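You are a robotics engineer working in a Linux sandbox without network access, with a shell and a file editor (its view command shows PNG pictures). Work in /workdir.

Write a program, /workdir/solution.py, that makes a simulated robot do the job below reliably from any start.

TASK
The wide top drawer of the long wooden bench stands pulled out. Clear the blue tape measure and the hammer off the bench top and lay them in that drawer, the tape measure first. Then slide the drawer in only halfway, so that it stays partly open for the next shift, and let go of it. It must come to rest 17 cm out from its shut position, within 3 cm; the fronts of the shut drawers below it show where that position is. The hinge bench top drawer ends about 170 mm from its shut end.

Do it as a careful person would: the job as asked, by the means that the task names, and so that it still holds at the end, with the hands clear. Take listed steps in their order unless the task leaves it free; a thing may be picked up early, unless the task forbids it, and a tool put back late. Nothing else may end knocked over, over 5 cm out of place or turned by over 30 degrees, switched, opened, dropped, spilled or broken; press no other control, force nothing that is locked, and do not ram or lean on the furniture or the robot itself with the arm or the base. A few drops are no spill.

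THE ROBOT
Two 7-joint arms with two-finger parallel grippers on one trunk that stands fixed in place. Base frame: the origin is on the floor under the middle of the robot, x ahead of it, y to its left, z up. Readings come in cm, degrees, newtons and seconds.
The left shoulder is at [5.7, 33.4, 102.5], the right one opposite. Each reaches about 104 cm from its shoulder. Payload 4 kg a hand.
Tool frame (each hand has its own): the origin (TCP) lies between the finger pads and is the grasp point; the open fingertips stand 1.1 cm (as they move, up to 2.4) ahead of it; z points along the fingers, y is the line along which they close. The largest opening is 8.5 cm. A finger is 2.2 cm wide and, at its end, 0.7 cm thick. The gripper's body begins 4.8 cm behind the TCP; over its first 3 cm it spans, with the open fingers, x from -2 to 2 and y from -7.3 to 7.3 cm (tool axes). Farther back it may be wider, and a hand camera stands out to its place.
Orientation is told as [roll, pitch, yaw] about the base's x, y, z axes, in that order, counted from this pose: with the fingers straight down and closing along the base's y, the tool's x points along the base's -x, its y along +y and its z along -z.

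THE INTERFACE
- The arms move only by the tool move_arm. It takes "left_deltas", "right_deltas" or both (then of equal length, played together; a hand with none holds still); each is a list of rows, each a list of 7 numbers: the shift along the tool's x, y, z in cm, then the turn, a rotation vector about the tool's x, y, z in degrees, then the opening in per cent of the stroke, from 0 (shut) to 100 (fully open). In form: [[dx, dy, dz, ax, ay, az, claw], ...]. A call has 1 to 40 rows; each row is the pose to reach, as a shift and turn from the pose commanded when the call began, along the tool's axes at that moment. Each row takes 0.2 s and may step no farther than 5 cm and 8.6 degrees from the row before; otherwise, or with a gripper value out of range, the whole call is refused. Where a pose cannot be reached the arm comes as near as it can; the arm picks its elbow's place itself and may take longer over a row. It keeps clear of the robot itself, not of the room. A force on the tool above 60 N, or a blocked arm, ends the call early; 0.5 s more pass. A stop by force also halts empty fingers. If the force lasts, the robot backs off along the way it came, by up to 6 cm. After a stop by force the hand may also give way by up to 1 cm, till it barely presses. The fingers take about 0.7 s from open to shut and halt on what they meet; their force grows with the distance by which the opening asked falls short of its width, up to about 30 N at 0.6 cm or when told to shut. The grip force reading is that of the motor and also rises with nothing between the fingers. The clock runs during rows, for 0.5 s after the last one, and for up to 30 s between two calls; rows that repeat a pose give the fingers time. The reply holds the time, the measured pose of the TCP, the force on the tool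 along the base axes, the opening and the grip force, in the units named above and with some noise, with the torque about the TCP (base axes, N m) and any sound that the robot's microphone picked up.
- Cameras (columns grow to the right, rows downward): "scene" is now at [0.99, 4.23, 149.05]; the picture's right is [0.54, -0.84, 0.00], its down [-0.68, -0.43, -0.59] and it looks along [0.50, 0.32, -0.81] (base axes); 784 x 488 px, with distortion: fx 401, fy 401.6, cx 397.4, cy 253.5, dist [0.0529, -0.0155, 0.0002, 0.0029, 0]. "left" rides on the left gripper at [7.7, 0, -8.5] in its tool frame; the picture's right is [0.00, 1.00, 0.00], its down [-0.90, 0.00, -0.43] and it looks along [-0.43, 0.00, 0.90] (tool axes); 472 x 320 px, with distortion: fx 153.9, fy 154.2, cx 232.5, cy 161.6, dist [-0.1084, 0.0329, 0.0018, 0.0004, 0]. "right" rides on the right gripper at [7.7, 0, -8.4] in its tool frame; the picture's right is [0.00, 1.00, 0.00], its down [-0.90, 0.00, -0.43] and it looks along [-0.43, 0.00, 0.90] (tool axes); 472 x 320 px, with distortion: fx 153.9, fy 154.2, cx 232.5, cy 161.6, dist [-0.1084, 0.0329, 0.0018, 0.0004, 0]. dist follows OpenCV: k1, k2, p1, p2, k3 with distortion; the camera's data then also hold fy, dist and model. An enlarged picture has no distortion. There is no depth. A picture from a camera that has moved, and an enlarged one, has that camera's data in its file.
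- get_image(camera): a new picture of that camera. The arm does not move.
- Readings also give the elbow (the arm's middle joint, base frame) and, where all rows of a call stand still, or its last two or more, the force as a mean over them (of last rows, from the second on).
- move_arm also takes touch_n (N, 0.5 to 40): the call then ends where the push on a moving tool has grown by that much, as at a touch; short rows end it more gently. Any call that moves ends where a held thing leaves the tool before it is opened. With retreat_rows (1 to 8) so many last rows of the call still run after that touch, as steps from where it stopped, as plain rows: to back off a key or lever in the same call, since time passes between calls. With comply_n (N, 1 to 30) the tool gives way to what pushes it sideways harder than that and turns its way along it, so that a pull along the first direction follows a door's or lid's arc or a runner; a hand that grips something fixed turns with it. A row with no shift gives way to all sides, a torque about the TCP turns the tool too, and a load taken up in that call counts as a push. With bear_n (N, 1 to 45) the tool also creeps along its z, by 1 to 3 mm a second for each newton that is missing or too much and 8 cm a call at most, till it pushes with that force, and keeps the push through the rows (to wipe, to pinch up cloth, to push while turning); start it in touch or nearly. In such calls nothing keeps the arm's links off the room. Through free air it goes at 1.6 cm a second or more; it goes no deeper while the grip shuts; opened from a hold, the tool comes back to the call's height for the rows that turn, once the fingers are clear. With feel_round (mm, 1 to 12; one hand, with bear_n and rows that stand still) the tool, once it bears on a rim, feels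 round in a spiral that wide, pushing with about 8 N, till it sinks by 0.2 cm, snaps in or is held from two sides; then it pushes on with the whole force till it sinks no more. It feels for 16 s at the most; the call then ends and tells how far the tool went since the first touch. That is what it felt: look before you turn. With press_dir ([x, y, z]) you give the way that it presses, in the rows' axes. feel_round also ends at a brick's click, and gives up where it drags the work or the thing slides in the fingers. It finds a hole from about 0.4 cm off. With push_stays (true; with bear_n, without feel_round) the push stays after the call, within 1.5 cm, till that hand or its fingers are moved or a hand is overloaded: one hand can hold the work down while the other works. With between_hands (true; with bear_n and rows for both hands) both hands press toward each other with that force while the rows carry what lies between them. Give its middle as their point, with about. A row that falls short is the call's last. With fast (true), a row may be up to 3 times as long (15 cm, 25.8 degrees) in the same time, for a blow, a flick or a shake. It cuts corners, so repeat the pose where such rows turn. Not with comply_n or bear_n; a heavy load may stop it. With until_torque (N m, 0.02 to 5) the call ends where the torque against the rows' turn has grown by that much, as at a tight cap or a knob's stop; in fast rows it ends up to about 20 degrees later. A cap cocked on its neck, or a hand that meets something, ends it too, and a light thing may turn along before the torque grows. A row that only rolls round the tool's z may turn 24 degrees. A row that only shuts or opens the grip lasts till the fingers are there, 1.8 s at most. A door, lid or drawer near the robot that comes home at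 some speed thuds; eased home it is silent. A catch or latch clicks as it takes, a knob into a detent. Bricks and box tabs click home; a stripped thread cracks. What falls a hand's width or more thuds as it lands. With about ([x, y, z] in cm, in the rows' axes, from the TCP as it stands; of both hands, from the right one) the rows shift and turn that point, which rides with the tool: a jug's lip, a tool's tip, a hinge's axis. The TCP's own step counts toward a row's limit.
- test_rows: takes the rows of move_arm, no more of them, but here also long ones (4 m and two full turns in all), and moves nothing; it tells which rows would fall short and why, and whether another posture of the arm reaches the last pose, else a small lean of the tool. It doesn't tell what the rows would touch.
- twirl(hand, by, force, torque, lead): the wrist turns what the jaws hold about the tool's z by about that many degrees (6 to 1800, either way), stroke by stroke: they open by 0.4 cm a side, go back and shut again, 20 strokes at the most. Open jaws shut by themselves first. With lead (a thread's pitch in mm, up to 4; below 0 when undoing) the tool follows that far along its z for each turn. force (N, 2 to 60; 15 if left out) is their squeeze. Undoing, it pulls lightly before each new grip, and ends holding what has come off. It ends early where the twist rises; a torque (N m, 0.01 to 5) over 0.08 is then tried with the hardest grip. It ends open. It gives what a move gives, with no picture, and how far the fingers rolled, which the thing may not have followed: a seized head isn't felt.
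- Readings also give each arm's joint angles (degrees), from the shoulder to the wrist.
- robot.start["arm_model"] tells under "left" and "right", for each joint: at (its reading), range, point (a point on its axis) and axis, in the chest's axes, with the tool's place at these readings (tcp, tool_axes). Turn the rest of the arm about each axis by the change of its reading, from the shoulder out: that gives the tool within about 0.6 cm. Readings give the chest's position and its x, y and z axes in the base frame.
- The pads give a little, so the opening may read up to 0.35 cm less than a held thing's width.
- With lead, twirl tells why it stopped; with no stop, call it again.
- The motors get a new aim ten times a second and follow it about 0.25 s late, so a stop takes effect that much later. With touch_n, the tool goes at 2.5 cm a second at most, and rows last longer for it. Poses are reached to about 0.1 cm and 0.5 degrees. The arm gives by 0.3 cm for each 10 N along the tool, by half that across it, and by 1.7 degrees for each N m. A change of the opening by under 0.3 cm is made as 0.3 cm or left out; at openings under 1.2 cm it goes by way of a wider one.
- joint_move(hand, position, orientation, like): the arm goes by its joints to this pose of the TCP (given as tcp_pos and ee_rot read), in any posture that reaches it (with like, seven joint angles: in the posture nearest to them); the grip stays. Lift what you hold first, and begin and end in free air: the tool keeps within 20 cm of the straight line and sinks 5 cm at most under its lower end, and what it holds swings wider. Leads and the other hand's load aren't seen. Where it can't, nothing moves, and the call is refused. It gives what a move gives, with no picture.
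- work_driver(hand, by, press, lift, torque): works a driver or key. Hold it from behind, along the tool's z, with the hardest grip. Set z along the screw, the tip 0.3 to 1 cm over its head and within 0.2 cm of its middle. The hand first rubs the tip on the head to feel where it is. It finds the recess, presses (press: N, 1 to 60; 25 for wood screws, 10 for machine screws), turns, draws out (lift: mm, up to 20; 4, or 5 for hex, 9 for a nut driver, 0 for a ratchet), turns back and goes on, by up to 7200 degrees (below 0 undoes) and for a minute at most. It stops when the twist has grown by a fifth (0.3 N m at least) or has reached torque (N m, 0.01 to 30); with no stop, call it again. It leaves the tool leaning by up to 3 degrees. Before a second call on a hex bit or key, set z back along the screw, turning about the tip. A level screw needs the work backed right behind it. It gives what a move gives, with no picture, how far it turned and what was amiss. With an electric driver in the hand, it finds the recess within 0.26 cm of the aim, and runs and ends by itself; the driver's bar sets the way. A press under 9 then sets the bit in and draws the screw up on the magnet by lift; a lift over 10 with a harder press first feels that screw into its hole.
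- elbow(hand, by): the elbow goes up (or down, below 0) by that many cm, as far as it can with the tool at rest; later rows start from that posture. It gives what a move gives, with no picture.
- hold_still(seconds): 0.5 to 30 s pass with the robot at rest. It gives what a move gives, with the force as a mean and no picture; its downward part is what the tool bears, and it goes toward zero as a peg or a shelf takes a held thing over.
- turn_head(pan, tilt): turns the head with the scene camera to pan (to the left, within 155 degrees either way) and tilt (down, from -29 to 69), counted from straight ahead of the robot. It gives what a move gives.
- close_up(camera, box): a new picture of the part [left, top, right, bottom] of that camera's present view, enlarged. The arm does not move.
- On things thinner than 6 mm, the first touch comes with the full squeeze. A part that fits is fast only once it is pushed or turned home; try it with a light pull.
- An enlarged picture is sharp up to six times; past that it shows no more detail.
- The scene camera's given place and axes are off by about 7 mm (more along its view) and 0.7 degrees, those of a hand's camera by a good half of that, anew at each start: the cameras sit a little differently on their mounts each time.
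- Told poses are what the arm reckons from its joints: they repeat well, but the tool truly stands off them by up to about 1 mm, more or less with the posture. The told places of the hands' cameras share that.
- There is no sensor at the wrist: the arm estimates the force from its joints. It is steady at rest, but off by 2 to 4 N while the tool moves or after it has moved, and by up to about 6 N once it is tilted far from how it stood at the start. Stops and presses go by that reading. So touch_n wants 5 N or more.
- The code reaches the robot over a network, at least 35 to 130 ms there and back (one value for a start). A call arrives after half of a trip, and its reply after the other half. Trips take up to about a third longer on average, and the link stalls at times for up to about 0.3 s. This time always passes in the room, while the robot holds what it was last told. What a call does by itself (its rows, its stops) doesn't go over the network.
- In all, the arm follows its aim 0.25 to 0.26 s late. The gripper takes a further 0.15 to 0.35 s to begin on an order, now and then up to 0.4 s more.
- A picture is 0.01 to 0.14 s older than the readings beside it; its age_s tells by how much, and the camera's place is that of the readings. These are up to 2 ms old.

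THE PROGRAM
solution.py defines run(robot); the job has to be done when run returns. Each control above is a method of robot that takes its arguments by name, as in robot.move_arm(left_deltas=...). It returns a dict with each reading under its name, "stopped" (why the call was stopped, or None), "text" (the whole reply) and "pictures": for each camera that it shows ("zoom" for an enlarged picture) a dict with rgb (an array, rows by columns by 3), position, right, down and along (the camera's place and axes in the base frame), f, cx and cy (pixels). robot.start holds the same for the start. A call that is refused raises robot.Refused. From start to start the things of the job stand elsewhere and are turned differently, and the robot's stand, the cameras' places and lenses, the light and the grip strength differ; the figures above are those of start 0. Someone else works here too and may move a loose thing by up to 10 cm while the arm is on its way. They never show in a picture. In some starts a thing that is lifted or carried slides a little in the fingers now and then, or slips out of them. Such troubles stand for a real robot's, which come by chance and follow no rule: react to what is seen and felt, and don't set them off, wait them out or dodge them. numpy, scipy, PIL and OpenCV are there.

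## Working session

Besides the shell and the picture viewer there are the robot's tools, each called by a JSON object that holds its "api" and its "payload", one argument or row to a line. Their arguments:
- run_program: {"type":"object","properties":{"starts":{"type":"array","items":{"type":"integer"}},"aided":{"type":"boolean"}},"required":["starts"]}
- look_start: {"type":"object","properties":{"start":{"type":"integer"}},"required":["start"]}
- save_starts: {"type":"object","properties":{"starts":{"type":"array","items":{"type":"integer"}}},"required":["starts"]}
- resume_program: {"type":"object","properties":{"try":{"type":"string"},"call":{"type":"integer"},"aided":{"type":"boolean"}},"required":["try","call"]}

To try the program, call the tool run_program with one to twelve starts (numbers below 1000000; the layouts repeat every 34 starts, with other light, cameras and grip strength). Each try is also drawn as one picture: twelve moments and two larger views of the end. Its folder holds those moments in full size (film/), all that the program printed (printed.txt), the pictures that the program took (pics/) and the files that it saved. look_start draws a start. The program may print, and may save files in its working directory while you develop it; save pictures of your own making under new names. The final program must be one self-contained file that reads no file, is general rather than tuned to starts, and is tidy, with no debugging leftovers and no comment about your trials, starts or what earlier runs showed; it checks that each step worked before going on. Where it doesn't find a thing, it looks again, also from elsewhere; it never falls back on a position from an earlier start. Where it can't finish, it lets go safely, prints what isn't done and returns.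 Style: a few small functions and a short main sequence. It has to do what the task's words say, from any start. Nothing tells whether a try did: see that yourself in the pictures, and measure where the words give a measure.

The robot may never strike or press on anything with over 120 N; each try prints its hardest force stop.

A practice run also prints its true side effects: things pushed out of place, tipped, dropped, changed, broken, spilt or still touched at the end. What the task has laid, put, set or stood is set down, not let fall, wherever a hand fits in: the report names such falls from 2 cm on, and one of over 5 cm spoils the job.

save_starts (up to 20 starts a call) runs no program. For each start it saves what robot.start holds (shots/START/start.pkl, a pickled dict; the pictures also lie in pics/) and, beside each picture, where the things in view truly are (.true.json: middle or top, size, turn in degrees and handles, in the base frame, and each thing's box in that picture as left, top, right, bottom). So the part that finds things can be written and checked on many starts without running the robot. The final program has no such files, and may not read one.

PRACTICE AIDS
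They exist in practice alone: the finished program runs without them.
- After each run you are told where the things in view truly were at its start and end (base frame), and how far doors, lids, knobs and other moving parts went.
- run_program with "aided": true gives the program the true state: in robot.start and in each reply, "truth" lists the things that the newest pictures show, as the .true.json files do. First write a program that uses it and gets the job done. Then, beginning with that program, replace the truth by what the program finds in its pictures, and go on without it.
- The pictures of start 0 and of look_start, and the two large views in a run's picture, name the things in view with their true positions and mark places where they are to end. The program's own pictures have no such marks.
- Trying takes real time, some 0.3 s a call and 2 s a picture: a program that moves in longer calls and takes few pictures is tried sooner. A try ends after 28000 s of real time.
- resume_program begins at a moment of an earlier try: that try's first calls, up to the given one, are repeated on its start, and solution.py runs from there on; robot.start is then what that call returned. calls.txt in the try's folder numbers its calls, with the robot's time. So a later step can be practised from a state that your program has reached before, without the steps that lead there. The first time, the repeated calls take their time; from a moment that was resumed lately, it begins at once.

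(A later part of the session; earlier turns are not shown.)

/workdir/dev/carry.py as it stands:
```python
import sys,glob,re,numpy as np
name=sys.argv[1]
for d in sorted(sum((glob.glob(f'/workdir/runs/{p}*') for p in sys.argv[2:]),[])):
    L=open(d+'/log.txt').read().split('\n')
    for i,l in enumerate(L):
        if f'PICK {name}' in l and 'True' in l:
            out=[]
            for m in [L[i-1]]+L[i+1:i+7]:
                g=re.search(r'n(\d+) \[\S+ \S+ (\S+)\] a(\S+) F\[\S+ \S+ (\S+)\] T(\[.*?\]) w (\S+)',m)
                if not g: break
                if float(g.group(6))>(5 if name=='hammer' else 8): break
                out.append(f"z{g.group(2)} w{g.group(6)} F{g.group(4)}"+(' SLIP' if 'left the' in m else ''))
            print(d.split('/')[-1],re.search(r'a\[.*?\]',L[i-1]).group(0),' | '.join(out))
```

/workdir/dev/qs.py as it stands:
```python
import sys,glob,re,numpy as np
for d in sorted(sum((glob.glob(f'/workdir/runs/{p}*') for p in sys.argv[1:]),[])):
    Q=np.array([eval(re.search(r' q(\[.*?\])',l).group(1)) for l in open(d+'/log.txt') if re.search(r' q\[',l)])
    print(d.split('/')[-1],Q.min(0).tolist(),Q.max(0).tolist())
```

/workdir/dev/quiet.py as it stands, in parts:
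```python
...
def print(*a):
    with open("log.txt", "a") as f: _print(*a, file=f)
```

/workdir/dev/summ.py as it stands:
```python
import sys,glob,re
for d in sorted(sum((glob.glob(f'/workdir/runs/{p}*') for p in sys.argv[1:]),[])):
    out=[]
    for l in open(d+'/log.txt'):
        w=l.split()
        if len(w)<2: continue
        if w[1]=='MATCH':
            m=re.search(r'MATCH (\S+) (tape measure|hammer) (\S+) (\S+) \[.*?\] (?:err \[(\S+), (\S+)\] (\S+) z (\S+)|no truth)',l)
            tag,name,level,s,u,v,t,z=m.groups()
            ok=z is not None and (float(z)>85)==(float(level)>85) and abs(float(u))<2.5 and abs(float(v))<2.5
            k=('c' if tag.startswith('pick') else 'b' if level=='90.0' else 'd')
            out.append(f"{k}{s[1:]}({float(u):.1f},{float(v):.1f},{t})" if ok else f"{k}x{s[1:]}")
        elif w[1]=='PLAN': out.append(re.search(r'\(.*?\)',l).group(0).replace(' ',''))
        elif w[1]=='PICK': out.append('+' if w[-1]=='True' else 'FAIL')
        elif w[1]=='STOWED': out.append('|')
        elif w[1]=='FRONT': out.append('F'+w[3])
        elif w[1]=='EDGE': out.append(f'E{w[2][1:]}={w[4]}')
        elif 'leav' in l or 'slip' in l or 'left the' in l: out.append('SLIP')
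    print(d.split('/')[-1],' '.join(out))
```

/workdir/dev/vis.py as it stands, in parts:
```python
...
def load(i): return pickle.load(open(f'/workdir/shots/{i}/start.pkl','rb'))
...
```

```bash
cd /workdir/dev; python summ.py 037; python carry.py hammer 037; python carry.py tape 037 | grep SLIP;  python qs.py 037; grep -h "n32\|n31\|n33" ../runs/037*/log.txt | cut -c1-130
```

```text
037_start1028 F3.88 F2.06 E.63=33.5 b.84(-0.1,0.3,-2) dx.08 (0,0,0) c.78(0.1,-0.1,-2) + SLIP b.85(0.0,0.1,-0) dx.07 (0,0,0) c.80(-0.1,-0.1,-0) + SLIP b.86(-0.1,0.1,-0) dx.06 (0,0,0) cx.18 FAIL b.82(-0.1,0.1,-2) dx.02 (0,0,0) c.83(-0.2,-0.1,-2) + bx.02 d.76(-0.1,0.2,-2) | b.31(0.3,0.3,2) dx.02 (0,0,15) c.16(-0.4,-0.2,2) + bx.00 d.41(0.4,0.1,-1) | F1.45 E.60=33.0 F2.04 E.56=16.8
037_start1037 F4.51 F1.86 E.67=33.8 b.90(-0.3,0.1,-2) dx.09 (0,0,0) c.82(0.2,0.1,-2) + bx.02 d.77(-0.7,-0.1,-2) | b.47(0.2,0.2,-0) dx.01 (0,5,15) c.13(0.1,0.1,-0) + bx.00 d.33(-0.4,0.4,-2) | F1.44 E.63=32.8 F2.08 E.59=17.0
037_start24 F3.72 F2.02 E.61=33.5 b.85(-0.1,0.1,-2) dx.08 (0,0,0) cx.19 FAIL b.86(-0.1,0.1,-0) dx.03 (180,5,0) c.78(-0.4,-0.0,-0) + bx.02 d.73(-0.2,0.2,-2) | b.43(-0.2,0.1,-0) dx.10 (0,0,15) c.12(-0.7,-0.2,-0) + SLIP b.36(-0.4,-0.1,-1) dx.12 (0,0,15) c.18(0.1,-0.0,-1) + SLIP b.41(-0.2,0.1,1) dx.12 (0,0,15) c.19(-0.2,0.1,1) + bx.00 d.34(0.1,0.1,-1) | F1.55 E.59=33.0 F2.02 E.51=17.0
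037_start25 F2.52 F2.01 E.67=33.0 b.87(-0.2,0.3,-2) dx.09 (0,0,0) cx.04 FAIL b.84(-0.3,0.1,-1) dx.10 (0,0,0) c.78(0.1,0.0,-1) + bx.00 d.77(-0.5,0.2,0) | b.46(-0.1,0.3,1) dx.01 (0,0,15) c.28(0.2,-0.0,1) + bx.00 d.42(0.3,0.6,-2) | F1.60 E.65=33.0 F2.12 E.59=17.0
037_start31 F4.24 F2.12 E.64=33.2 b.86(-0.3,0.2,-2) dx.09 (0,0,0) cx.12 FAIL b.83(-0.3,0.2,-0) dx.01 (0,0,0) c.83(0.3,-0.1,-0) + bx.02 d.76(-0.4,0.1,-2) | b.44(-0.5,-0.1,-0) dx.06 (180,5,-15) c.15(0.7,-0.1,-0) + bx.00 d.34(0.1,0.2,-2) | F1.59 E.62=33.0 F2.04 E.39=16.5
037_start32 F3.57 F1.63 E.62=32.2 b.87(-0.1,0.2,-2) dx.09 (0,0,0) cx.14 FAIL b.87(-0.1,-0.1,-2) dx.01 (0,0,0) c.83(-0.1,-0.1,-2) + bx.02 d.78(-0.3,-0.1,-2) | b.36(-0.1,-0.1,1) dx.03 (180,5,-15) c.20(0.2,-0.2,1) + bx.00 d.35(0.1,0.2,-2) | F1.64 E.58=33.0 F2.03 E.44=16.5
037_start33 F3.25 F1.78 E.60=33.2 b.81(-0.3,0.1,-1) dx.06 (0,0,0) cx.21 FAIL b.84(-0.2,-0.0,-1) dx.02 (180,10,0) c.81(-0.4,-0.2,-1) + bx.02 d.70(-0.5,0.1,-2) | b.48(-0.1,-0.2,0) dx.02 (180,10,15) c.12(-0.2,-0.2,0) + bx.00 d.21(-0.3,-0.0,-2) | F1.58 E.60=32.8 F2.06 E.56=17.0
037_start41 F3.88 F1.72 E.56=32.8 b.83(0.0,0.4,-0) dx.08 (0,0,0) c.77(0.4,-0.1,-0) + bx.02 d.76(-0.1,0.4,-2) | b.38(0.3,-0.3,-2) dx.07 (0,15,0) c.27(0.3,-0.1,-2) + b.29(0.5,-0.3,-0) dx.05 (0,0,15) c.24(-0.4,0.0,-0) + bx.00 d.36(0.7,0.1,-1) | F1.50 E.55=32.8 F1.99 E.49=17.0
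037_start44 F3.50 F1.60 E.65=32.5 b.86(-0.3,0.4,-2) dx.08 (0,0,0) c.80(0.0,0.3,-2) + SLIP b.80(-0.2,0.2,-0) dx.00 (0,0,0) c.84(0.0,0.4,-0) + SLIP b.79(-0.2,0.2,0) dx.00 (0,0,0) c.84(0.1,0.3,0) + bx.03 d.73(-0.1,0.2,-1) | b.46(0.1,-0.2,1) dx.04 (0,0,15) c.13(-0.1,-0.3,1) + SLIP b.41(0.3,-0.1,2) dx.03 (0,0,15) c.08(-0.1,-0.4,2) + SLIP b.44(0.4,-0.2,3) dx.02 (0,0,15) c.07(-0.9,-0.0,3) + bx.00 d.40(0.3,0.3,-2) | F1.67 E.62=32.8 F2.09 E.54=17.0
037_start56 F3.54 F1.99 E.62=33.5 b.86(-0.1,0.0,-0) dx.09 (0,0,0) c.80(0.1,-0.1,-0) + bx.02 d.77(-0.4,0.1,-2) | b.40(0.2,-0.2,0) dx.04 (0,15,0) c.08(-0.4,0.0,0) + b.45(0.1,-0.0,-2) dx.03 (0,0,15) c.14(0.1,-0.0,-2) + bx.00 d.40(0.3,-0.0,-2) | F1.57 E.64=33.0 F2.05 E.55=17.0
037_start1028 a[-86,-0,15] z92.8 w2.43 F1.5 | z79.8 w2.43 F-5.5 | z76.3 w2.43 F-5.9
037_start1037 a[-15,5,15] z93.0 w2.44 F1.0 | z95.3 w2.44 F-2.9 | z80.0 w2.44 F-1.5 | z76.3 w2.44 F-1.3
037_start24 a[-85,-0,15] z92.9 w2.45 F2.0 | z100.7 w0.0 F-0.8 SLIP
037_start24 a[-86,-0,15] z92.8 w2.45 F2.3 | z100.8 w0.0 F1.0 SLIP
037_start24 a[-84,0,15] z93.0 w2.45 F-0.1 | z82.0 w2.45 F-3.0 | z80.0 w2.45 F-3.7 | z76.4 w2.45 F-0.9
037_start25 a[-92,0,15] z92.8 w2.45 F-0.4 | z85.7 w2.45 F-4.5 | z80.0 w2.45 F-3.4 | z76.0 w2.45 F-0.7
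037_start31 a[14,5,-15] z93.0 w2.44 F3.9 | z91.6 w2.44 F-3.3 | z80.0 w2.44 F-3.3 | z76.2 w2.44 F-0.6
037_start32 a[16,5,-15] z92.9 w2.45 F0.2 | z91.5 w2.45 F-4.8 | z80.1 w2.45 F-4.8 | z76.1 w2.45 F-1.9
037_start33 a[15,10,15] z93.0 w2.43 F-0.6 | z82.1 w2.43 F-3.2 | z80.2 w2.43 F-3.2 | z76.1 w2.43 F-2.2
037_start41 a[2,15,-0] z92.6 w2.42 F0.7 | z92.7 w2.42 F-2.9
037_start41 a[2,0,15] z92.9 w2.45 F1.8 | z87.5 w2.45 F-5.1 | z80.0 w2.45 F-5.1 | z76.3 w2.45 F-0.8
037_start44 a[-90,-0,15] z93.0 w2.44 F-0.8 | z99.2 w0.0 F-1.3 SLIP
037_start44 a[-88,0,15] z92.9 w2.44 F0.0 | z100.8 w0.0 F-1.6 SLIP
037_start44 a[-83,-0,15] z92.8 w2.44 F-0.9 | z85.6 w2.39 F-3.9 | z80.0 w2.39 F-3.7 | z76.3 w2.44 F-4.1
037_start56 a[-12,15,-0] z92.6 w2.39 F0.4 | z92.9 w2.39 F-6.1
037_start56 a[-13,0,15] z92.8 w2.43 F-0.2 | z89.4 w2.43 F-4.6 | z80.0 w2.43 F-4.8 | z76.1 w2.43 F-4.1
037_start1028 a[-121,-0,0] z91.6 w7.16 F0.3 | z98.2 w3.84 F-1.9 SLIP
037_start1028 a[-122,-0,0] z91.6 w7.12 F0.9 | z99.6 w0.68 F-1.0 SLIP
037_start44 a[-122,-0,-0] z91.7 w7.15 F-0.2 | z99.6 w0.97 F-0.5 SLIP
037_start44 a[-127,0,0] z91.6 w7.13 F-0.1 | z99.5 w0.0 F-1.3 SLIP
037_start1028 [-100, -7, -30, 35, -77, 15, 3] [-7, 53, 8, 122, 24, 101, 136]
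037_start1037 [-113, -6, -40, 43, -56, 19, -1] [10, 53, 11, 125, 20, 93, 135]
037_start24 [-90, -7, -18, 32, -82, 15, -63] [12, 54, 23, 125, 13, 95, 129]
037_start25 [-103, -7, -23, 53, -67, 16, 4] [-8, 51, 14, 124, 17, 93, 135]
037_start31 [-92, -7, -25, 40, -81, 16, -35] [-8, 51, 20, 122, 21, 96, 129]
037_start32 [-93, -6, -27, 41, -81, 18, -34] [-8, 51, 19, 122, 22, 95, 129]
037_start33 [-75, -7, -18, 41, -88, 13, -81] [25, 57, 47, 127, 13, 94, 129]
037_start41 [-107, -7, -43, 45, -74, 15, -16] [8, 54, 7, 123, 24, 93, 127]
037_start44 [-99, -7, -26, 24, -69, 16, 4] [-3, 53, 9, 121, 21, 106, 134]
037_start56 [-106, -7, -36, 41, -74, 16, -7] [10, 55, 7, 122, 23, 93, 127]
  98.3    l n31 [45.3, 33.5, 78.7] a[-135,0,0] F[0.7, -2.1, -3.5] T[0.39, 0.14, -0.1] w 7.2 q[-14, 36, -18, 116, 21, 31, 116] 
 177.5    l n33 [40.6, 61.3, 79.8] a[91,-16,-50] F[-3.3, 1.6, -6.9] T[-0.06, -0.54, 0.48] w 0.97 q[-78, 50, -8, 119, -77, 47, 61] 
 116.8    l n32 [35.3, 67.6, 79.7] a[91,-16,-50] F[-4.6, 2.2, 2.0] T[-0.02, 0.38, 0.2] w 0.97 q[-93, 53, -16, 109, -56, 47, 48] 
 185.7    l n33 [40.6, 62.0, 79.8] a[91,-16,-50] F[-5.0, 3.9, -1.0] T[-0.64, -0.1, 0.39] w 0.95 q[-66, 50, 9, 118, -82, 60, 63] 
 130.2    l n33 [35.7, 66.9, 79.8] a[91,-16,-50] F[-6.2, 0.4, -5.8] T[-0.12, -0.57, 0.57] w 0.95 q[-82, 51, -2, 111, -67, 56, 56] 
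  52.1    l n32 [42.6, 34.3, 78.8] a[-120,-0,0] F[1.2, 1.0, -3.2] T[0.13, 0.12, -0.08] w 7.16 q[-13, 34, -14, 121, 18, 27, 105] 
 132.2    l n32 [40.6, 61.9, 79.8] a[91,-16,-50] F[-1.6, -1.4, 2.3] T[0.14, 0.54, 0.36] w 0.96 q[-69, 50, 5, 118, -81, 57, 63] 
 128.5    l n33 [40.3, 62.0, 79.9] a[91,-16,-50] F[-2.2, 1.6, -0.6] T[-0.28, 0.24, 0.64] w 1.01 q[-70, 50, 4, 119, -81, 56, 63] 
 125.3    l n32 [40.4, 63.0, 79.7] a[91,-16,-50] F[-4.0, -3.8, -3.2] T[-0.32, 0.16, 0.77] w 0.97 q[-49, 55, 35, 118, -88, 80, 64] 
 144.1    l n32 [40.4, 60.8, 79.8] a[91,-16,-50] F[-5.3, 1.6, -0.4] T[0.1, -0.15, 0.42] w 0.94 q[-85, 51, -18, 120, -74, 40, 60] 
  58.5    l n33 [67.2, 43.9, 99.5] a[-127,0,0] F[-2.5, -0.6, -1.3] T[0.21, -0.16, 0.0] w 0.0 q[-16, 48, -17, 44, 13, 89, 131] ['st
  86.4    l n32 [42.3, 38.3, 78.7] a[-121,0,0] F[-0.3, -0.8, -4.0] T[0.19, 0.1, 0.11] w 7.13 q[-20, 34, -16, 120, 18, 28, 112] 
 214.6    l n32 [40.3, 66.7, 79.7] a[91,-16,-50] F[-0.2, 2.9, -3.6] T[-0.03, -0.13, 0.86] w 0.99 q[-78, 52, -5, 109, -69, 52, 52] 
 143.3    l n33 [40.3, 61.3, 79.9] a[92,-16,-50] F[-2.5, -1.8, 0.1] T[-0.15, -0.21, 0.26] w 0.95 q[-83, 51, -15, 119, -74, 42, 59]
```

```bash
cd /workdir/dev; python - <<'E'
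import pickle,glob,numpy as np,collections
c=collections.Counter()
for f in glob.glob('../shots/*/start.pkl'):
    s=pickle.load(open(f,'rb'))
    c[(tuple(np.round(s['chest position'])+0.0),tuple(np.round(np.array(s['chest axes']).ravel(),2)+0.0))]+=1
for k,v in c.items(): print(v,np.array(k[0]).tolist(),np.array(k[1]).tolist())
E
cp core.py ../solution.py
```

```text
74 [0.0, 0.0, 102.0] [1.0, 0.0, 0.0, 0.0, 1.0, 0.0, 0.0, 0.0, 1.0]
```

{"api": "run_program", "payload": {
  "starts": [2040,2041,2042,2043,2044,2045,2046,2047,2048,2049,2050,2054]
}}

```text
start 2040: the program ran to its end; ended at 159 s after 63 calls; force stops 0; side effects: none; picture: runs/038_start2040/film.png
truly, at the start (base frame, cm): tape measure middle [69.8, 51.6, 91.7], turned -120.0 degrees; hinge bench top drawer inside top [62.5, 67.0, 73.2], turned -90.0 degrees; hammer middle [74.6, 36.7, 91.5], turned 0.0 degrees; hinge bench top drawer middle [56.3, 67.0, 75.7], slid to 33.0 (shut 0.0, open 42.9); steel cup hinge middle [75.1, -10.9, 90.8], turned 46.0 degrees; steel cup hinge middle [74.9, 15.1, 90.8], turned 153.0 degrees
truly, at the end (base frame, cm): tape measure middle [63.0, 38.9, 74.9], turned -119.0 degrees; hinge bench top drawer inside top [78.2, 67.0, 73.2], turned -90.0 degrees; hammer middle [66.6, 63.3, 74.8], turned -74.0 degrees; hinge bench top drawer middle [72.0, 67.0, 75.7], slid to 17.26 (shut 0.0, open 42.9); steel butt hinge middle [75.0, 70.0, 90.4], turned 177.0 degrees; steel cup hinge middle [82.0, 75.2, 90.8], turned 91.0 degrees
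truly, parts that move: hinge bench top drawer slides from 0 (shut) to 429 (open) mm: 330 at the start, 172.6 to 330 on the way, 172.6 at the end; hinge bench third drawer slides from 0 (shut) to 429 (open) mm: 0 at the start, 0 to 0 on the way, 0 at the end

start 2041: the program ran to its end; ended at 128 s after 46 calls; force stops 0; side effects: none; picture: runs/038_start2041/film.png
truly, at the start (base frame, cm): tape measure middle [59.8, 51.6, 91.7], turned -120.0 degrees; hinge bench top drawer inside top [52.5, 67.0, 73.2], turned -90.0 degrees; hammer middle [74.5, 41.5, 91.6], turned 90.0 degrees; hinge bench top drawer middle [46.3, 67.0, 75.7], slid to 33.0 (shut 0.0, open 42.9); steel cup hinge middle [64.9, 15.0, 90.8], turned 153.0 degrees; steel cup hinge middle [65.1, -10.9, 90.8], turned 46.0 degrees; steel butt hinge middle [65.0, 70.0, 90.4], turned 177.0 degrees; steel butt hinge middle [70.0, 0.0, 90.4], turned 47.0 degrees
truly, at the end (base frame, cm): tape measure middle [56.6, 38.5, 74.9], turned -119.0 degrees; hammer middle [59.1, 62.1, 74.8], turned 106.0 degrees; hinge bench top drawer middle [62.1, 67.0, 75.7], slid to 17.21 (shut 0.0, open 42.9); steel butt hinge middle [65.0, 70.0, 90.4], turned 177.0 degrees; steel cup hinge middle [72.0, 75.1, 90.8], turned 91.0 degrees
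truly, parts that move: hinge bench top drawer slides from 0 (shut) to 429 (open) mm: 330 at the start, 172.1 to 330 on the way, 172.1 at the end; hinge bench third drawer slides from 0 (shut) to 429 (open) mm: 0 at the start, 0 to 0 on the way, 0 at the end

start 2042: the program ran to its end; ended at 130 s after 47 calls; force stops 0; side effects: none; picture: runs/038_start2042/film.png
truly, at the start (base frame, cm): tape measure middle [64.8, 46.6, 91.7], turned -120.0 degrees; hinge bench top drawer inside top [57.5, 62.0, 73.2], turned -90.0 degrees; hammer middle [79.7, 37.7, 91.6], turned -88.0 degrees; hinge bench top drawer middle [51.3, 62.0, 75.7], slid to 33.0 (shut 0.0, open 42.9); steel cup hinge middle [69.9, 10.0, 90.8], turned 153.0 degrees; steel butt hinge middle [70.0, 65.0, 90.4], turned 177.0 degrees; steel cup hinge middle [70.1, -15.9, 90.8], turned 46.0 degrees; steel butt hinge middle [75.0, -5.0, 90.4], turned 47.0 degrees
truly, at the end (base frame, cm): tape measure middle [59.2, 33.6, 74.9], turned -119.0 degrees; hammer middle [64.7, 66.6, 74.8], turned -88.0 degrees; hinge bench top drawer middle [67.3, 62.0, 75.7], slid to 17.03 (shut 0.0, open 42.9); steel butt hinge middle [70.0, 65.0, 90.4], turned 177.0 degrees; steel cup hinge middle [77.0, 70.1, 90.8], turned 91.0 degrees
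truly, parts that move: hinge bench top drawer slides from 0 (shut) to 429 (open) mm: 330 at the start, 170.3 to 330 on the way, 170.3 at the end; hinge bench third drawer slides from 0 (shut) to 429 (open) mm: 0 at the start, 0 to 0 on the way, 0 at the end

start 2043: the program ran to its end; ended at 131 s after 47 calls; force stops 0; side effects: none; picture: runs/038_start2043/film.png
truly, at the start (base frame, cm): tape measure middle [54.8, 56.6, 91.7], turned -120.0 degrees; hinge bench top drawer inside top [47.5, 72.0, 73.2], turned -90.0 degrees; hammer middle [67.6, 54.9, 91.6], turned -88.0 degrees; hinge bench top drawer middle [41.3, 72.0, 75.7], slid to 33.0 (shut 0.0, open 42.9); steel cup hinge middle [60.1, -5.9, 90.8], turned 46.0 degrees; steel butt hinge middle [65.0, 5.0, 90.4], turned 47.0 degrees; steel cup hinge middle [59.9, 20.0, 90.8], turned 153.0 degrees
truly, at the end (base frame, cm): tape measure middle [51.7, 51.5, 74.9], turned -119.0 degrees; hammer middle [52.4, 88.4, 74.8], turned -75.0 degrees; hinge bench top drawer middle [57.2, 72.0, 75.7], slid to 17.17 (shut 0.0, open 42.9); steel butt hinge middle [60.0, 75.0, 90.4], turned 177.0 degrees; steel cup hinge middle [67.0, 80.1, 90.8], turned 91.0 degrees
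truly, parts that move: hinge bench top drawer slides from 0 (shut) to 429 (open) mm: 330 at the start, 171.7 to 330 on the way, 171.7 at the end; hinge bench third drawer slides from 0 (shut) to 429 (open) mm: 0 at the start, 0 to 0 on the way, 0 at the end; first drawer slide inner rail slides from 0 (shut) to 280 (open) mm: 0 at the start, 0 to 0 on the way, 0 at the end

start 2044: the program ran to its end; ended at 160 s after 64 calls; force stops 0; side effects: none; picture: runs/038_start2044/film.png
truly, at the start (base frame, cm): tape measure middle [64.8, 46.6, 91.7], turned -120.0 degrees; hinge bench top drawer inside top [57.5, 62.0, 73.2], turned -90.0 degrees; hammer middle [69.8, 31.4, 91.5], turned -11.0 degrees; hinge bench top drawer middle [51.3, 62.0, 75.7], slid to 33.0 (shut 0.0, open 42.9); steel cup hinge middle [69.9, 10.1, 90.8], turned 153.0 degrees; steel butt hinge middle [70.0, 65.0, 90.4], turned 177.0 degrees; steel cup hinge middle [70.1, -15.9, 90.8], turned 46.0 degrees
truly, at the end (base frame, cm): tape measure middle [58.3, 34.4, 74.9], turned -119.0 degrees; hammer middle [62.0, 71.0, 74.8], turned -75.0 degrees; hinge bench top drawer middle [67.2, 62.0, 75.7], slid to 17.12 (shut 0.0, open 42.9); steel butt hinge middle [70.0, 65.0, 90.4], turned 177.0 degrees; steel cup hinge middle [77.0, 70.2, 90.8], turned 91.0 degrees
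truly, parts that move: hinge bench top drawer slides from 0 (shut) to 429 (open) mm: 330 at the start, 171.2 to 330.1 on the way, 171.2 at the end; hinge bench third drawer slides from 0 (shut) to 429 (open) mm: 0 at the start, 0 to 0 on the way, 0 at the end
The hammer slipped from the hand; looking where it came to lie.

start 2045: the program ran to its end; ended at 155 s after 58 calls; force stops 0; side effects: none; picture: runs/038_start2045/film.png
truly, at the start (base frame, cm): tape measure middle [64.8, 46.6, 91.7], turned -120.0 degrees; hinge bench top drawer inside top [57.5, 62.0, 73.2], turned -90.0 degrees; hammer middle [70.0, 29.5, 91.5], turned -11.0 degrees; hinge bench top drawer middle [51.3, 62.0, 75.7], slid to 33.0 (shut 0.0, open 42.9); steel cup hinge middle [69.9, 10.0, 90.8], turned 153.0 degrees
truly, at the end (base frame, cm): tape measure middle [58.9, 34.0, 74.9], turned -119.0 degrees; hammer middle [62.6, 70.8, 74.8], turned -74.0 degrees; hinge bench top drawer middle [67.2, 62.0, 75.7], slid to 17.12 (shut 0.0, open 42.9); steel butt hinge middle [70.0, 65.0, 90.4], turned 177.0 degrees; steel cup hinge middle [77.0, 70.1, 90.8], turned 91.0 degrees
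truly, parts that move: hinge bench top drawer slides from 0 (shut) to 429 (open) mm: 330 at the start, 171.2 to 330 on the way, 171.2 at the end; hinge bench third drawer slides from 0 (shut) to 429 (open) mm: 0 at the start, 0 to 0 on the way, 0 at the end

start 2046: the program ran to its end; ended at 151 s after 58 calls; force stops 0; side effects: none; picture: runs/038_start2046/film.png
truly, at the start (base frame, cm): tape measure middle [64.8, 46.6, 91.7], turned -120.0 degrees; hinge bench top drawer inside top [57.5, 62.0, 73.2], turned -90.0 degrees; hammer middle [69.8, 25.1, 91.5], turned -12.0 degrees; hinge bench top drawer middle [51.3, 62.0, 75.7], slid to 33.0 (shut 0.0, open 42.9); steel cup hinge middle [69.9, 10.0, 90.8], turned 153.0 degrees; steel butt hinge middle [75.0, -5.0, 90.4], turned 47.0 degrees; steel cup hinge middle [70.1, -15.9, 90.8], turned 46.0 degrees; steel butt hinge middle [70.0, 65.0, 90.4], turned 177.0 degrees
truly, at the end (base frame, cm): tape measure middle [58.6, 33.6, 74.9], turned -120.0 degrees; hammer middle [62.3, 70.6, 74.8], turned -75.0 degrees; hinge bench top drawer middle [67.1, 62.0, 75.7], slid to 17.2 (shut 0.0, open 42.9); steel butt hinge middle [70.0, 65.0, 90.4], turned 177.0 degrees; steel cup hinge middle [77.0, 70.1, 90.8], turned 91.0 degrees
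truly, parts that move: hinge bench top drawer slides from 0 (shut) to 429 (open) mm: 330 at the start, 172 to 330 on the way, 172 at the end; hinge bench third drawer slides from 0 (shut) to 429 (open) mm: 0 at the start, 0 to 0 on the way, 0 at the end

start 2047: the program ran to its end; ended at 149 s after 58 calls; force stops 0; side effects: none; picture: runs/038_start2047/film.png
truly, at the start (base frame, cm): tape measure middle [64.8, 46.6, 91.7], turned -120.0 degrees; hinge bench top drawer inside top [57.5, 62.0, 73.2], turned -90.0 degrees; hammer middle [69.7, 32.2, 91.5], turned 3.0 degrees; hinge bench top drawer middle [51.3, 62.0, 75.7], slid to 33.0 (shut 0.0, open 42.9); steel butt hinge middle [70.0, 65.0, 90.4], turned 177.0 degrees; steel cup hinge middle [69.9, 10.0, 90.8], turned 153.0 degrees
truly, at the end (base frame, cm): tape measure middle [59.5, 34.2, 74.9], turned -119.0 degrees; hammer middle [63.1, 71.1, 74.8], turned -74.0 degrees; hinge bench top drawer middle [67.6, 62.0, 75.7], slid to 16.76 (shut 0.0, open 42.9); steel butt hinge middle [70.0, 65.0, 90.4], turned 177.0 degrees; steel cup hinge middle [77.0, 70.1, 90.8], turned 91.0 degrees
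truly, parts that move: hinge bench top drawer slides from 0 (shut) to 429 (open) mm: 330 at the start, 167.6 to 330 on the way, 167.6 at the end; hinge bench third drawer slides from 0 (shut) to 429 (open) mm: 0 at the start, 0 to 0 on the way, 0 at the end

start 2048: the program ran to its end; ended at 130 s after 47 calls; force stops 0; side effects: none; picture: runs/038_start2048/film.png
truly, at the start (base frame, cm): tape measure middle [64.8, 46.6, 91.7], turned -120.0 degrees; hinge bench top drawer inside top [57.5, 62.0, 73.2], turned -90.0 degrees; hammer middle [77.6, 43.2, 91.6], turned -87.0 degrees; hinge bench top drawer middle [51.3, 62.0, 75.7], slid to 33.0 (shut 0.0, open 42.9); steel cup hinge middle [69.9, 10.0, 90.8], turned 153.0 degrees; steel cup hinge middle [70.1, -15.9, 90.8], turned 46.0 degrees
truly, at the end (base frame, cm): tape measure middle [59.2, 33.7, 74.9], turned -119.0 degrees; hammer middle [62.6, 70.6, 74.8], turned -75.0 degrees; hinge bench top drawer middle [67.5, 62.0, 75.7], slid to 16.87 (shut 0.0, open 42.9); steel butt hinge middle [70.0, 65.0, 90.4], turned 177.0 degrees; steel cup hinge middle [77.0, 70.1, 90.8], turned 91.0 degrees
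truly, parts that move: hinge bench top drawer slides from 0 (shut) to 429 (open) mm: 330 at the start, 168.7 to 330 on the way, 168.7 at the end; hinge bench third drawer slides from 0 (shut) to 429 (open) mm: 0 at the start, 0 to 0 on the way, 0 at the end

start 2049: the program ran to its end; ended at 133 s after 50 calls; force stops 0; side effects: none; picture: runs/038_start2049/film.png
truly, at the start (base frame, cm): tape measure middle [71.7, -12.9, 91.7], turned -165.0 degrees; hinge bench top drawer inside top [77.4, 3.2, 73.2], turned -135.0 degrees; hammer middle [58.6, -32.5, 91.5], turned -44.0 degrees; hinge bench top drawer middle [73.0, 7.6, 75.7], slid to 33.0 (shut 0.0, open 42.9); steel cup hinge middle [49.4, -42.3, 90.8], turned 108.0 degrees; steel butt hinge middle [42.4, -56.6, 90.4], turned 2.0 degrees; steel cup hinge middle [31.3, -60.8, 90.8], turned 1.0 degrees
truly, at the end (base frame, cm): tape measure middle [55.9, -20.6, 74.9], turned 179.0 degrees; hammer middle [76.1, -1.5, 74.8], turned -105.0 degrees; hinge bench top drawer middle [84.1, -3.5, 75.7], slid to 17.36 (shut 0.0, open 42.9); steel cup hinge middle [31.3, -60.8, 90.8], turned 1.0 degrees; steel butt hinge middle [42.4, -56.6, 90.4], turned 2.0 degrees; steel butt hinge middle [88.4, -3.5, 90.4], turned 132.0 degrees; steel cup hinge middle [49.4, -42.3, 90.8], turned 108.0 degrees; steel cup hinge middle [97.0, -4.8, 90.8], turned 46.0 degrees; steel cup hinge middle [48.0, -72.0, 90.8], turned 141.0 degrees
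truly, parts that move: hinge bench top drawer slides from 0 (shut) to 429 (open) mm: 330 at the start, 173.6 to 330.1 on the way, 173.6 at the end; hinge bench third drawer slides from 0 (shut) to 429 (open) mm: 0 at the start, 0 to 0 on the way, 0 at the end
The tape measure slipped from the hand; looking where it came to lie.
The hammer slipped from the hand; looking where it came to lie.

start 2050: the program ran to its end; ended at 126 s after 46 calls; force stops 0; side effects: none; picture: runs/038_start2050/film.png
truly, at the start (base frame, cm): tape measure middle [64.8, 51.6, 91.7], turned -120.0 degrees; hinge bench top drawer inside top [57.5, 67.0, 73.2], turned -90.0 degrees; hammer middle [78.8, 40.4, 91.6], turned -91.0 degrees; hinge bench top drawer middle [51.3, 67.0, 75.7], slid to 33.0 (shut 0.0, open 42.9); steel cup hinge middle [70.1, -10.9, 90.8], turned 46.0 degrees; steel cup hinge middle [69.9, 15.0, 90.8], turned 153.0 degrees; steel butt hinge middle [75.0, 0.0, 90.4], turned 47.0 degrees
truly, at the end (base frame, cm): tape measure middle [58.4, 40.0, 74.9], turned -120.0 degrees; hammer middle [64.4, 64.8, 74.8], turned -90.0 degrees; hinge bench top drawer middle [67.2, 67.0, 75.7], slid to 17.16 (shut 0.0, open 42.9); steel butt hinge middle [70.0, 70.0, 90.4], turned 177.0 degrees; steel cup hinge middle [77.0, 75.1, 90.8], turned 91.0 degrees
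truly, parts that move: hinge bench top drawer slides from 0 (shut) to 429 (open) mm: 330 at the start, 171.6 to 330 on the way, 171.6 at the end; hinge bench third drawer slides from 0 (shut) to 429 (open) mm: 0 at the start, 0 to 0 on the way, 0 at the end

start 2054: the program ran to its end; ended at 153 s after 58 calls; force stops 0; side effects: none; picture: runs/038_start2054/film.png
truly, at the start (base frame, cm): tape measure middle [64.8, 46.6, 91.7], turned -120.0 degrees; hinge bench top drawer inside top [57.5, 62.0, 73.2], turned -90.0 degrees; hammer middle [69.7, 21.0, 91.5], turned 0.0 degrees; hinge bench top drawer middle [51.3, 62.0, 75.7], slid to 33.0 (shut 0.0, open 42.9); steel cup hinge middle [69.9, 10.1, 90.8], turned 153.0 degrees; steel cup hinge middle [70.1, -15.9, 90.8], turned 46.0 degrees
truly, at the end (base frame, cm): tape measure middle [58.4, 34.0, 74.9], turned -120.0 degrees; hammer middle [62.2, 70.4, 74.8], turned -75.0 degrees; hinge bench top drawer middle [67.2, 62.0, 75.7], slid to 17.11 (shut 0.0, open 42.9); steel butt hinge middle [70.0, 65.0, 90.4], turned 177.0 degrees; steel cup hinge middle [77.0, 70.2, 90.8], turned 91.0 degrees
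truly, parts that move: hinge bench top drawer slides from 0 (shut) to 429 (open) mm: 330 at the start, 171.1 to 330 on the way, 171.1 at the end; hinge bench third drawer slides from 0 (shut) to 429 (open) mm: 0 at the start, 0 to 0 on the way, 0 at the end
```

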